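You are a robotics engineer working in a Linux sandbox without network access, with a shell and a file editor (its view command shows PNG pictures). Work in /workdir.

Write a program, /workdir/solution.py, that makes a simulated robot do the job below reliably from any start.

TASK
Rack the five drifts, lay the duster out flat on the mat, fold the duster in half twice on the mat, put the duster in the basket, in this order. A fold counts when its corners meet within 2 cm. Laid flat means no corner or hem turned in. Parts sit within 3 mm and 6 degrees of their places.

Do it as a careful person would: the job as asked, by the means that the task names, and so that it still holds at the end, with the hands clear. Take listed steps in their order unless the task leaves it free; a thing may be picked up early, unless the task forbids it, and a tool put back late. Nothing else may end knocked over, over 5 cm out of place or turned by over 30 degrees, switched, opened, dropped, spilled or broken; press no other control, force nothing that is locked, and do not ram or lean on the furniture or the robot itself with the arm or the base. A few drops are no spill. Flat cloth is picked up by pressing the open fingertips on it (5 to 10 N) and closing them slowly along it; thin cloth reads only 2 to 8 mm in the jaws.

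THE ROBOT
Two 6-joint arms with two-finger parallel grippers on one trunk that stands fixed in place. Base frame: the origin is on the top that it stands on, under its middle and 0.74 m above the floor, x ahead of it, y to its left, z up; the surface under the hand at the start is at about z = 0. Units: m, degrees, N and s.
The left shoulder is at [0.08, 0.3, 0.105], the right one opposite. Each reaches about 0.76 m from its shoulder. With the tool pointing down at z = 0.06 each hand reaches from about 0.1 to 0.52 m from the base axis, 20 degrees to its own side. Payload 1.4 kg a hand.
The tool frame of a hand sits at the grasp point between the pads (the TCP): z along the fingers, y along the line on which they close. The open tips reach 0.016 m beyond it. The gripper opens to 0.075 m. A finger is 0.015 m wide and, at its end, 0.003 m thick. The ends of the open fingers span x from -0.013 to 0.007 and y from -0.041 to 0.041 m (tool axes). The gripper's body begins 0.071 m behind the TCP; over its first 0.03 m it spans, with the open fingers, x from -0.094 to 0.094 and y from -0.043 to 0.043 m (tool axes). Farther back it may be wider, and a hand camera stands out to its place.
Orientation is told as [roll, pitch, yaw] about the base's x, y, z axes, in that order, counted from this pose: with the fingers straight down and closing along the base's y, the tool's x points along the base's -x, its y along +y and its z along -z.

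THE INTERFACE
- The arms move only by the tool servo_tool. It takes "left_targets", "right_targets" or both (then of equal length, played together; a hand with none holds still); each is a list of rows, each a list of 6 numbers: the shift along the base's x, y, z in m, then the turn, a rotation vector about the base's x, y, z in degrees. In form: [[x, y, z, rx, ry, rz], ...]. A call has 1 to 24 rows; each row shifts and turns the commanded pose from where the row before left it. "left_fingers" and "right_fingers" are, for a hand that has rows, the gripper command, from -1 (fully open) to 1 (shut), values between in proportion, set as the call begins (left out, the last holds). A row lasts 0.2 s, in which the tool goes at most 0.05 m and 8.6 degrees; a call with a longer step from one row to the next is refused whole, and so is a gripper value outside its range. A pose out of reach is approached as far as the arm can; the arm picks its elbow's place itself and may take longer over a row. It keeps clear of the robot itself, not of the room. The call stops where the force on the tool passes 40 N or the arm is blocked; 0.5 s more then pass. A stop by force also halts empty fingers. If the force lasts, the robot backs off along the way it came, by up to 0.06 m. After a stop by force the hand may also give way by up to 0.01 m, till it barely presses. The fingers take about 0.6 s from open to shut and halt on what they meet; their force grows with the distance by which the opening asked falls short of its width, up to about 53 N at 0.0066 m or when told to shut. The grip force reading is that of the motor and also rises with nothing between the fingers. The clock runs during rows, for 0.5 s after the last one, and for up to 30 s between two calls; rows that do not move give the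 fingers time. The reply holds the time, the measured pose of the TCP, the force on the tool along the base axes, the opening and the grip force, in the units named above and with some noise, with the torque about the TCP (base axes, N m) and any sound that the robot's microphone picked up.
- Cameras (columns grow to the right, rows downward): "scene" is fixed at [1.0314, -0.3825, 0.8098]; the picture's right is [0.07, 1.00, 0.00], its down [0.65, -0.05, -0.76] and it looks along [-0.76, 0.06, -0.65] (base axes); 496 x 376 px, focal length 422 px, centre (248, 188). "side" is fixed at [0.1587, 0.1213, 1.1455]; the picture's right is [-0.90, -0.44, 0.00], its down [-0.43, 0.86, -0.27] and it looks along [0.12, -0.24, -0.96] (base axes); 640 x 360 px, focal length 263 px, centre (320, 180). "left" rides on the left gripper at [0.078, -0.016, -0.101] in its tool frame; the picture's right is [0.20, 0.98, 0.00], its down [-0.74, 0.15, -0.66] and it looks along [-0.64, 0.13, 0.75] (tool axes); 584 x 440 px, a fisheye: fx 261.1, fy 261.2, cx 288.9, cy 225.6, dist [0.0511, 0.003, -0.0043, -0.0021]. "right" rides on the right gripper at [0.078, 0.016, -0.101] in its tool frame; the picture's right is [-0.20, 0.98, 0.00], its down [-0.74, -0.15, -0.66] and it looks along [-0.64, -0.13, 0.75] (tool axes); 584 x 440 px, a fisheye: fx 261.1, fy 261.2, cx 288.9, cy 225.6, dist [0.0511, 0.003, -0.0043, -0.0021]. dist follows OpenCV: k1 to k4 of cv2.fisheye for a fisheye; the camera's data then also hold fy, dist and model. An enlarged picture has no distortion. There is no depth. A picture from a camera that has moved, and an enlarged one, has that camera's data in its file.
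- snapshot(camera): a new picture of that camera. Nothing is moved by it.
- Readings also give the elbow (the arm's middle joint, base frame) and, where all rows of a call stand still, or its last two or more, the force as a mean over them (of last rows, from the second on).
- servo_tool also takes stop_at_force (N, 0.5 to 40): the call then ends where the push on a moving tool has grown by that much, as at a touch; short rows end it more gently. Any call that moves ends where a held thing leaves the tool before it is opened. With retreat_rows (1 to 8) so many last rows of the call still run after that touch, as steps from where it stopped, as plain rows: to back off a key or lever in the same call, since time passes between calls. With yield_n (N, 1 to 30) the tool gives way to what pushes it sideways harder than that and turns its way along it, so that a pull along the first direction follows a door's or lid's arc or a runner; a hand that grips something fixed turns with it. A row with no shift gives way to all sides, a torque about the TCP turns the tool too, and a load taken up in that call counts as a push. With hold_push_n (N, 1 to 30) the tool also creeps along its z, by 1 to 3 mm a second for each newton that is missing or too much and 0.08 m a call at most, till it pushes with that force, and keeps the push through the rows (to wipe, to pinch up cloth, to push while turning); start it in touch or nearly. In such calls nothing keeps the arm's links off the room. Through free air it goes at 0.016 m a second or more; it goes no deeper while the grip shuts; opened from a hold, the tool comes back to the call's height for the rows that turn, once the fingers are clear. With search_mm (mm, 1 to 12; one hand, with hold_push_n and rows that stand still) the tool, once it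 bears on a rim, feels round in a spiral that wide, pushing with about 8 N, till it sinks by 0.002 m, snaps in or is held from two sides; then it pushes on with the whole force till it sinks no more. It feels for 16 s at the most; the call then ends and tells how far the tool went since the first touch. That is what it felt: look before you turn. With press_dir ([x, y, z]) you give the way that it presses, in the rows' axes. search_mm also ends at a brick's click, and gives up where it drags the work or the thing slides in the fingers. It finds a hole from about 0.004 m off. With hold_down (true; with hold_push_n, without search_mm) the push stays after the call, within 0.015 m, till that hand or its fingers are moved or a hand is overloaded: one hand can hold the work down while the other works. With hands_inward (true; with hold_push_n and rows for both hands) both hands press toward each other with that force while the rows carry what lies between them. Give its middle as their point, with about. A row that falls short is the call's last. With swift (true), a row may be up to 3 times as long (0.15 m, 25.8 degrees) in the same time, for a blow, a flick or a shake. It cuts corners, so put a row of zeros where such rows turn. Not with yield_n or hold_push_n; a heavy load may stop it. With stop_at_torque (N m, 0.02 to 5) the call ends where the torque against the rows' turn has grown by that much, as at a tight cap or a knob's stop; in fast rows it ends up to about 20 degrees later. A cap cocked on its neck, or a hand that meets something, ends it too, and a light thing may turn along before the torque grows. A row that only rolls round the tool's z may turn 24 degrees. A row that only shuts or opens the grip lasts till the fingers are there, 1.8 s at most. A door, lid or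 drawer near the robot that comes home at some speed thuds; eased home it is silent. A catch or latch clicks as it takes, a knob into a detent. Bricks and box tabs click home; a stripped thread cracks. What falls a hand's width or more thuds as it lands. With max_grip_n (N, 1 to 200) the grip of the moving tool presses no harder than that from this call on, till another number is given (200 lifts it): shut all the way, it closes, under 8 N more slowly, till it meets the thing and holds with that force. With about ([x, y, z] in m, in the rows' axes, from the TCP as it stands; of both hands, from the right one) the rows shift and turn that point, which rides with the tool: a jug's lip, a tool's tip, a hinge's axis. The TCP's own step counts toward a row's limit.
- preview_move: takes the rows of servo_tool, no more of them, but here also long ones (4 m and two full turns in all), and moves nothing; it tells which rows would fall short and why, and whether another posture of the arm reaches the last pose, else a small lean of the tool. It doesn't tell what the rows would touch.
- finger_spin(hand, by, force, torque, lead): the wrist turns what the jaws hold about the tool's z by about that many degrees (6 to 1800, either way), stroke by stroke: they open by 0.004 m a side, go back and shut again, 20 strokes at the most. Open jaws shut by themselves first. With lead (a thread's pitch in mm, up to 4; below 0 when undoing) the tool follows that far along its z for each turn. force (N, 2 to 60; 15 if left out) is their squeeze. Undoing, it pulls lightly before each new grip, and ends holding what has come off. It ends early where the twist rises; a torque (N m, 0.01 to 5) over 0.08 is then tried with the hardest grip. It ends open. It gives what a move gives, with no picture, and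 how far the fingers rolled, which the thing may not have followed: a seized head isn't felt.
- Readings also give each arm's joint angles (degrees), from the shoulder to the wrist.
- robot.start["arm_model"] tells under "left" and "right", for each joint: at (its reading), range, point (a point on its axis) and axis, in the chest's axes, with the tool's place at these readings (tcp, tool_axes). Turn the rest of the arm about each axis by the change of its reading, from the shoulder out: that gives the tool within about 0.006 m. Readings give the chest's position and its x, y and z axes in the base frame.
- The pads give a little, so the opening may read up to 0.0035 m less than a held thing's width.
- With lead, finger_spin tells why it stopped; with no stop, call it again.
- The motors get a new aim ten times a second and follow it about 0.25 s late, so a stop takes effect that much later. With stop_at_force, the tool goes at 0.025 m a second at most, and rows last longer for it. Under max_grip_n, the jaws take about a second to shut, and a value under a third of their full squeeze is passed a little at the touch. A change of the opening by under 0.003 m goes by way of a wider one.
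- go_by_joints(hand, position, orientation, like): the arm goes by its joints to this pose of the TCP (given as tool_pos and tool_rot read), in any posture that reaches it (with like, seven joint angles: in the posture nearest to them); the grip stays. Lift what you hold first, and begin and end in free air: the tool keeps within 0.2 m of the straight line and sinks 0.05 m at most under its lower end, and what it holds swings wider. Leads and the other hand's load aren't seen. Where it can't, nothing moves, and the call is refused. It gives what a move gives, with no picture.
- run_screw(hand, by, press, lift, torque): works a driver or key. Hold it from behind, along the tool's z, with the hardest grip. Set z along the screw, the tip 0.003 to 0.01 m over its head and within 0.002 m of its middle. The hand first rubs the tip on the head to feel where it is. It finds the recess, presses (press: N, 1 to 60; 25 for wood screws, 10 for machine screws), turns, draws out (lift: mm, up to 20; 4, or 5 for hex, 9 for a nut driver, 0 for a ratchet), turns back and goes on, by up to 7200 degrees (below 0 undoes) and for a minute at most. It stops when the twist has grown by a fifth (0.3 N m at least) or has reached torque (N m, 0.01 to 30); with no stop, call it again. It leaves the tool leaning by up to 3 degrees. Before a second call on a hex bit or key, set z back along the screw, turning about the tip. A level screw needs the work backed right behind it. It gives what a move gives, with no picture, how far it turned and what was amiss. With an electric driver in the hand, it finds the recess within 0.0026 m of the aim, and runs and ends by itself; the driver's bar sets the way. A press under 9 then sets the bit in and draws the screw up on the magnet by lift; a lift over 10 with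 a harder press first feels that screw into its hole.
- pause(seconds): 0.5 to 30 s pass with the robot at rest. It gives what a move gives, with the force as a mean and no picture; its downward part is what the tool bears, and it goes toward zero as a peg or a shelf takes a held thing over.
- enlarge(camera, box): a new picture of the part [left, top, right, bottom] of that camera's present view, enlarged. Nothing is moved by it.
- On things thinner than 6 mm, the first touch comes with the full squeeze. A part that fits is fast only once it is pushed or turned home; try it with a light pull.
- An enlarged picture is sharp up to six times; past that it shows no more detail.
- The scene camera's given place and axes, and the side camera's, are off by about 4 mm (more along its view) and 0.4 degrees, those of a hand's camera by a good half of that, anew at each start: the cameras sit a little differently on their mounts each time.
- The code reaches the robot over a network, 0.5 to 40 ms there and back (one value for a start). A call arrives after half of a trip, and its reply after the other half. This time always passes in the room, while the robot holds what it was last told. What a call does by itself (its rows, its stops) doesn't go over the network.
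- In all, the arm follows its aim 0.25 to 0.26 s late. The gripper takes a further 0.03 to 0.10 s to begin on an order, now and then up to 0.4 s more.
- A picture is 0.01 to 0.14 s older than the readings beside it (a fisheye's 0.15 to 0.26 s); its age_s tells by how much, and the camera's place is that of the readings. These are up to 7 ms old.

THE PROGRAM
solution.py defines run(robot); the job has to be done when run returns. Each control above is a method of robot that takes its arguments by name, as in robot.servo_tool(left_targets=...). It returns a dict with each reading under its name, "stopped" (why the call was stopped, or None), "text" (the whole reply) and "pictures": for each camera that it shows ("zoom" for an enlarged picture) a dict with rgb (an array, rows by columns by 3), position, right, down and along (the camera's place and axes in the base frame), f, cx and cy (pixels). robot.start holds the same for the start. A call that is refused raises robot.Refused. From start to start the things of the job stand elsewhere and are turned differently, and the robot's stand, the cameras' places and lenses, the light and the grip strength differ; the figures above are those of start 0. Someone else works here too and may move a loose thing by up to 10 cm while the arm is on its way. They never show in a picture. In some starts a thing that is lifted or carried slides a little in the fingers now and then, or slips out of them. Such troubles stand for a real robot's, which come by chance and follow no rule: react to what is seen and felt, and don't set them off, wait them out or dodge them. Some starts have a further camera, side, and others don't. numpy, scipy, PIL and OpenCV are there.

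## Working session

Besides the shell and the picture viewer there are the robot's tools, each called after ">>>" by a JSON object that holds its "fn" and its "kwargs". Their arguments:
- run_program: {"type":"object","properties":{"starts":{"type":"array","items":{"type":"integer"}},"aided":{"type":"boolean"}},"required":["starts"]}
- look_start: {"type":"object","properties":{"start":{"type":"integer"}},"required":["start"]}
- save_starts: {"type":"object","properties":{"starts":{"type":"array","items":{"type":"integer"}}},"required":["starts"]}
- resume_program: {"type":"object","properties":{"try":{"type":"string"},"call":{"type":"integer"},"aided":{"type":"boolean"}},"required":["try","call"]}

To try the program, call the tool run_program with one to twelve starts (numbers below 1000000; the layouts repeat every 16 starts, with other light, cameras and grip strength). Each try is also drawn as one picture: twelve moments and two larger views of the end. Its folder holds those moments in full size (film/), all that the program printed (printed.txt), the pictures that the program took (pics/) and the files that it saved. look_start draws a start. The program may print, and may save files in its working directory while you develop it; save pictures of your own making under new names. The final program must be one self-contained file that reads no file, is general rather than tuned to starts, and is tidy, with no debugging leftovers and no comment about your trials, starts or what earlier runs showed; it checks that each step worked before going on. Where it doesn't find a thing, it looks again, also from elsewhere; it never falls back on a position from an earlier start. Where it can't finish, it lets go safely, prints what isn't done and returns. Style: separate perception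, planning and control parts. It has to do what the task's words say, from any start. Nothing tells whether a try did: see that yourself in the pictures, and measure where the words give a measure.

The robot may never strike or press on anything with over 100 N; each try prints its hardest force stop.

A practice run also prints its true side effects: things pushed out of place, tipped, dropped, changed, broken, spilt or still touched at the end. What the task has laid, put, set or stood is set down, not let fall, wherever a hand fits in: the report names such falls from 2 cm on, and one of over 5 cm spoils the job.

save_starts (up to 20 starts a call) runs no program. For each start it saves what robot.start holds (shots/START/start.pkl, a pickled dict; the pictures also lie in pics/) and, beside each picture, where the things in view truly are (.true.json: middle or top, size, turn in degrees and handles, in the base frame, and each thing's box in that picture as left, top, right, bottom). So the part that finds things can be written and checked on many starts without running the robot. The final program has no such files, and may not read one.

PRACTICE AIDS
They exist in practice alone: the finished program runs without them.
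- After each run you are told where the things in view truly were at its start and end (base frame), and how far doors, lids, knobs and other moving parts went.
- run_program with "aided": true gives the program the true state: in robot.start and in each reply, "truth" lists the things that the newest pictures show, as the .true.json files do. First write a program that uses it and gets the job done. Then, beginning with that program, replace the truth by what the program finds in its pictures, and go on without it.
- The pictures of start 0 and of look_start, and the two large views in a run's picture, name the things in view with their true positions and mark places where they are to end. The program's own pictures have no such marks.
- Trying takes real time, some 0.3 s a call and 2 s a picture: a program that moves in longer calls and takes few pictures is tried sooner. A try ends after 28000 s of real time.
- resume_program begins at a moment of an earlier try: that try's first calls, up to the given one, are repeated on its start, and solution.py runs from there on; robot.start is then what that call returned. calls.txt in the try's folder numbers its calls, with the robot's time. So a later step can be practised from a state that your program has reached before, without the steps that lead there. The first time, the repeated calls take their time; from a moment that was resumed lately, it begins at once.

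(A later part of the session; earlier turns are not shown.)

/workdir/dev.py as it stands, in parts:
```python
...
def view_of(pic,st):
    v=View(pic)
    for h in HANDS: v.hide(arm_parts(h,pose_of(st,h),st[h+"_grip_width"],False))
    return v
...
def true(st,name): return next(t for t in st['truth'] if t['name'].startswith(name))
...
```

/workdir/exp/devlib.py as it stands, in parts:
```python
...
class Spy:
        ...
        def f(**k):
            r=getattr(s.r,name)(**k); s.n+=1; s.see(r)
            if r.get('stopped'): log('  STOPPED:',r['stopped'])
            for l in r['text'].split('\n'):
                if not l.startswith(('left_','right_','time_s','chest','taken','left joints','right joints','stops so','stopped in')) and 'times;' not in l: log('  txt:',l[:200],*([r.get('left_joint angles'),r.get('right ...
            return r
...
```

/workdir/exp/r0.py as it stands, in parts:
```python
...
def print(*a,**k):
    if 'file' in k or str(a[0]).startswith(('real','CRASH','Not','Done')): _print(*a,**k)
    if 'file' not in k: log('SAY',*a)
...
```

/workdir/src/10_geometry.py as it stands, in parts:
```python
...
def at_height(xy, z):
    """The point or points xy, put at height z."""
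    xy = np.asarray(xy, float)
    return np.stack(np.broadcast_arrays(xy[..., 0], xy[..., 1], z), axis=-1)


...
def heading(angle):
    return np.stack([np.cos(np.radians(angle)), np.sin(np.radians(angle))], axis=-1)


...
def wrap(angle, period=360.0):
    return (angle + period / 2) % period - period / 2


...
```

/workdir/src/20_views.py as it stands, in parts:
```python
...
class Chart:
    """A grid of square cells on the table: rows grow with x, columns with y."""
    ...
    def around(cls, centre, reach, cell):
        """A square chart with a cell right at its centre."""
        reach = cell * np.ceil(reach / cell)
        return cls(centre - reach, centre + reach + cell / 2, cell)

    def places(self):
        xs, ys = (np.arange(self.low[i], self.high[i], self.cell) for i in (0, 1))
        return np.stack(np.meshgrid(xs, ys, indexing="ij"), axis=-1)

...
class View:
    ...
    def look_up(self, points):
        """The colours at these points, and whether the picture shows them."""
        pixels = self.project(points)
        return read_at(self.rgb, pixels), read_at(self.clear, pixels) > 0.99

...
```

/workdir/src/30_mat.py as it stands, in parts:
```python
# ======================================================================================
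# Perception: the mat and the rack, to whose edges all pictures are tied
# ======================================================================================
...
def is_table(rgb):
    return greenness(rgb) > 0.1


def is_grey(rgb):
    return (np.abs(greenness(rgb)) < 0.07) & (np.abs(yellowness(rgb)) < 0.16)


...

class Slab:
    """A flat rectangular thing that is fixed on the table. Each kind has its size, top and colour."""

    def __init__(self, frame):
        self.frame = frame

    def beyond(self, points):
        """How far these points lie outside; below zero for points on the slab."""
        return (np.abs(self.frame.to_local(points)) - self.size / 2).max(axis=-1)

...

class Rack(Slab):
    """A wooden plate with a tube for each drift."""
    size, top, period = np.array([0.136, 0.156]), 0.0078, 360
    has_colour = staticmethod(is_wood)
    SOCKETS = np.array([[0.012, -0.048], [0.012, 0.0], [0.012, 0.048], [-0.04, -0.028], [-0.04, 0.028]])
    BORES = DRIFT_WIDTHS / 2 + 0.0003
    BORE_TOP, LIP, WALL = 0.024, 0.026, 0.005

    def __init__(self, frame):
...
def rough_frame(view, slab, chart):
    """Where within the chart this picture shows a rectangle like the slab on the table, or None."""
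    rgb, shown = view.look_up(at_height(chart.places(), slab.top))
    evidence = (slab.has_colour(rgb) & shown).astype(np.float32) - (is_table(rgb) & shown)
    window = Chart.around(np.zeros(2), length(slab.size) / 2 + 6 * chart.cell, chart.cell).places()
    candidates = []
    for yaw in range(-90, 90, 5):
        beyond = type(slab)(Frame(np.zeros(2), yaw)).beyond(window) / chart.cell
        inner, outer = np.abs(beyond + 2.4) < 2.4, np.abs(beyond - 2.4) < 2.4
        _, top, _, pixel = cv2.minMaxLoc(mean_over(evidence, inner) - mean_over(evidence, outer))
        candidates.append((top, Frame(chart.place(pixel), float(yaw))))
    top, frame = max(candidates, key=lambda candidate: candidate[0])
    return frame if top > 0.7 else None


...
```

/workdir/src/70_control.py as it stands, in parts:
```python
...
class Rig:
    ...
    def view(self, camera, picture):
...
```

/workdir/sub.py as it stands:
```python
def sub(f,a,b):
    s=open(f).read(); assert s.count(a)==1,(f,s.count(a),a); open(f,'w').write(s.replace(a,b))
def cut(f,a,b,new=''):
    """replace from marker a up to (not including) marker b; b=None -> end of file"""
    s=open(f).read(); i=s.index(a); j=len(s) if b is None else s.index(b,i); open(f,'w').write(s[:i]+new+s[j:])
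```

```bash
cd /workdir
cp -r src /tmp/src_before && python3 - <<'E'
from sub import *
# ---- basket
sub('src/30_mat.py','''class Slab:
    """A flat rectangular thing that is fixed on the table.''','''def is_white(rgb):
    return is_grey(rgb) & (rgb[..., 1] > 115)


class Slab:
    """A low rectangular thing on the table.''')
sub('src/30_mat.py','''class Rack(Slab):''','''class Basket(Slab):
    size, top = np.array([0.23, 0.23]), 0.04
    has_colour = staticmethod(is_white)


class Rack(Slab):''')
sub('src/30_mat.py','''    rgb, shown = view.look_up(at_height(chart.places(), slab.top))
    evidence = (slab.has_colour(rgb) & shown).astype(np.float32) - (is_table(rgb) & shown)
''','''    levels = [view.look_up(at_height(chart.places(), z)) for z in (0.0, slab.top)]
    evidence = np.min([shown * (1.0 * slab.has_colour(rgb) - is_table(rgb)) for rgb, shown in levels], axis=0)
''')
sub('src/30_mat.py','# Perception: the mat and the rack, to whose edges all pictures are tied','# Perception: the basket, and the mat and the rack, to whose edges all pictures are tied')
E
python3 - <<'E'
from dev import *
for n in range(20):
    st=pickle.load(open(f'shots/{n}/start.pkl','rb')); t=json.load(open(f'/workdir/shots/{n}/pics/000_scene.true.json'))['things']
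    b=next(x for x in t if x['name']=='basket'); out=[]
    for c in ('scene','left','side'):
        if c not in st['pictures']: continue
        v=view_of(st['pictures'][c],st); f=rough_frame(v,Basket(None),Chart.around(np.array([0.25,0.15]),0.33,0.004))
        rgb=v.look_up(at_height(np.array(b['centre'][:2])+0.07*heading(np.arange(0,360,10)),0.02))[0]
        out.append((c,f and ((1000*(f.centre-b['centre'][:2])).round().tolist(),float(wrap(f.yaw-b.get('turn',b.get('yaw')),90))),np.median(rgb,axis=0).round().tolist()))
    print(n,out)
E
```

```text
0 [('scene', ([9.0, 6.0], -2.0), [219.0, 207.0, 188.0]), ('left', None, [0.0, 0.0, 0.0]), ('side', ([-3.0, -2.0], -2.0), [203.0, 196.0, 182.0])]
1 [('scene', ([-8.0, 3.0], 0.0), [181.0, 181.0, 167.0]), ('left', None, [0.0, 0.0, 0.0]), ('side', ([-8.0, -13.0], 0.0), [158.0, 150.0, 139.0])]
2 [('scene', ([4.0, 2.0], -2.0), [206.0, 209.0, 201.0]), ('left', None, [0.0, 0.0, 0.0]), ('side', ([-4.0, 2.0], -2.0), [204.0, 203.0, 187.0])]
3 [('scene', None, [203.0, 205.0, 197.0]), ('left', None, [0.0, 0.0, 0.0]), ('side', ([-7.0, 7.0], -2.0), [238.0, 255.0, 255.0])]
4 [('scene', ([0.0, 11.0], -2.0), [211.0, 204.0, 188.0]), ('left', None, [0.0, 0.0, 0.0]), ('side', ([0.0, 7.0], -2.0), [211.0, 207.0, 194.0])]
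5 [('scene', None, [197.0, 191.0, 175.0]), ('left', None, [0.0, 0.0, 0.0]), ('side', ([7.0, -3.0], 2.0), [198.0, 200.0, 194.0])]
6 [('scene', ([-7.0, -7.0], 2.0), [200.0, 197.0, 183.0]), ('left', None, [0.0, 0.0, 0.0]), ('side', ([-3.0, -3.0], 2.0), [205.0, 204.0, 193.0])]
7 [('scene', ([18.0, -16.0], 1.0), [176.0, 169.0, 158.0]), ('left', None, [0.0, 0.0, 0.0]), ('side', ([2.0, -4.0], 1.0), [175.0, 175.0, 166.0])]
8 [('scene', ([-5.0, -1.0], 1.0), [202.0, 210.0, 198.0]), ('left', None, [0.0, 0.0, 0.0]), ('side', ([-1.0, -5.0], 1.0), [224.0, 216.0, 190.0])]
9 [('scene', ([8.0, -0.0], 2.0), [241.0, 237.0, 228.0]), ('left', None, [0.0, 0.0, 0.0]), ('side', ([4.0, -0.0], 2.0), [222.0, 219.0, 220.0])]
10 [('scene', ([-2.0, 6.0], 3.0), [202.0, 200.0, 188.0]), ('left', None, [0.0, 0.0, 1.0]), ('side', ([2.0, 6.0], -2.0), [241.0, 240.0, 226.0])]
11 [('scene', ([1.0, -5.0], 0.0), [187.0, 188.0, 170.0]), ('left', None, [0.0, 0.0, 0.0]), ('side', ([-3.0, -1.0], 0.0), [171.0, 166.0, 147.0])]
12 [('scene', ([-2.0, -13.0], -1.0), [184.0, 188.0, 176.0]), ('left', None, [203.0, 194.0, 174.0]), ('side', ([-2.0, -9.0], -1.0), [206.0, 200.0, 184.0])]
13 [('scene', ([-11.0, 20.0], 3.0), [206.0, 196.0, 179.0]), ('left', None, [0.0, 0.0, 0.0]), ('side', ([-3.0, 8.0], 3.0), [191.0, 188.0, 176.0])]
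14 [('scene', ([-8.0, 4.0], -2.0), [189.0, 186.0, 172.0]), ('left', None, [76.0, 76.0, 74.0]), ('side', ([4.0, -4.0], -2.0), [198.0, 197.0, 185.0])]
15 [('scene', ([-8.0, -3.0], 1.0), [236.0, 245.0, 240.0]), ('left', None, [0.0, 0.0, 0.0]), ('side', ([8.0, 1.0], 1.0), [213.0, 207.0, 193.0])]
16 [('scene', ([1.0, 6.0], -2.0), [204.0, 182.0, 159.0]), ('left', None, [0.0, 0.0, 0.0]), ('side', ([1.0, 2.0], -2.0), [199.0, 183.0, 162.0])]
17 [('scene', ([0.0, -5.0], 0.0), [200.0, 197.0, 181.0]), ('left', None, [0.0, 0.0, 0.0]), ('side', ([4.0, -1.0], 0.0), [193.0, 188.0, 172.0])]
18 [('scene', ([-12.0, -6.0], -2.0), [204.0, 204.0, 194.0]), ('left', None, [0.0, 0.0, 0.0]), ('side', ([0.0, 2.0], -2.0), [208.0, 203.0, 189.0])]
19 [('scene', ([-15.0, 3.0], -2.0), [217.0, 225.0, 220.0]), ('left', None, [0.0, 0.0, 0.0]), ('side', ([-7.0, 7.0], -2.0), [192.0, 197.0, 193.0])]
```

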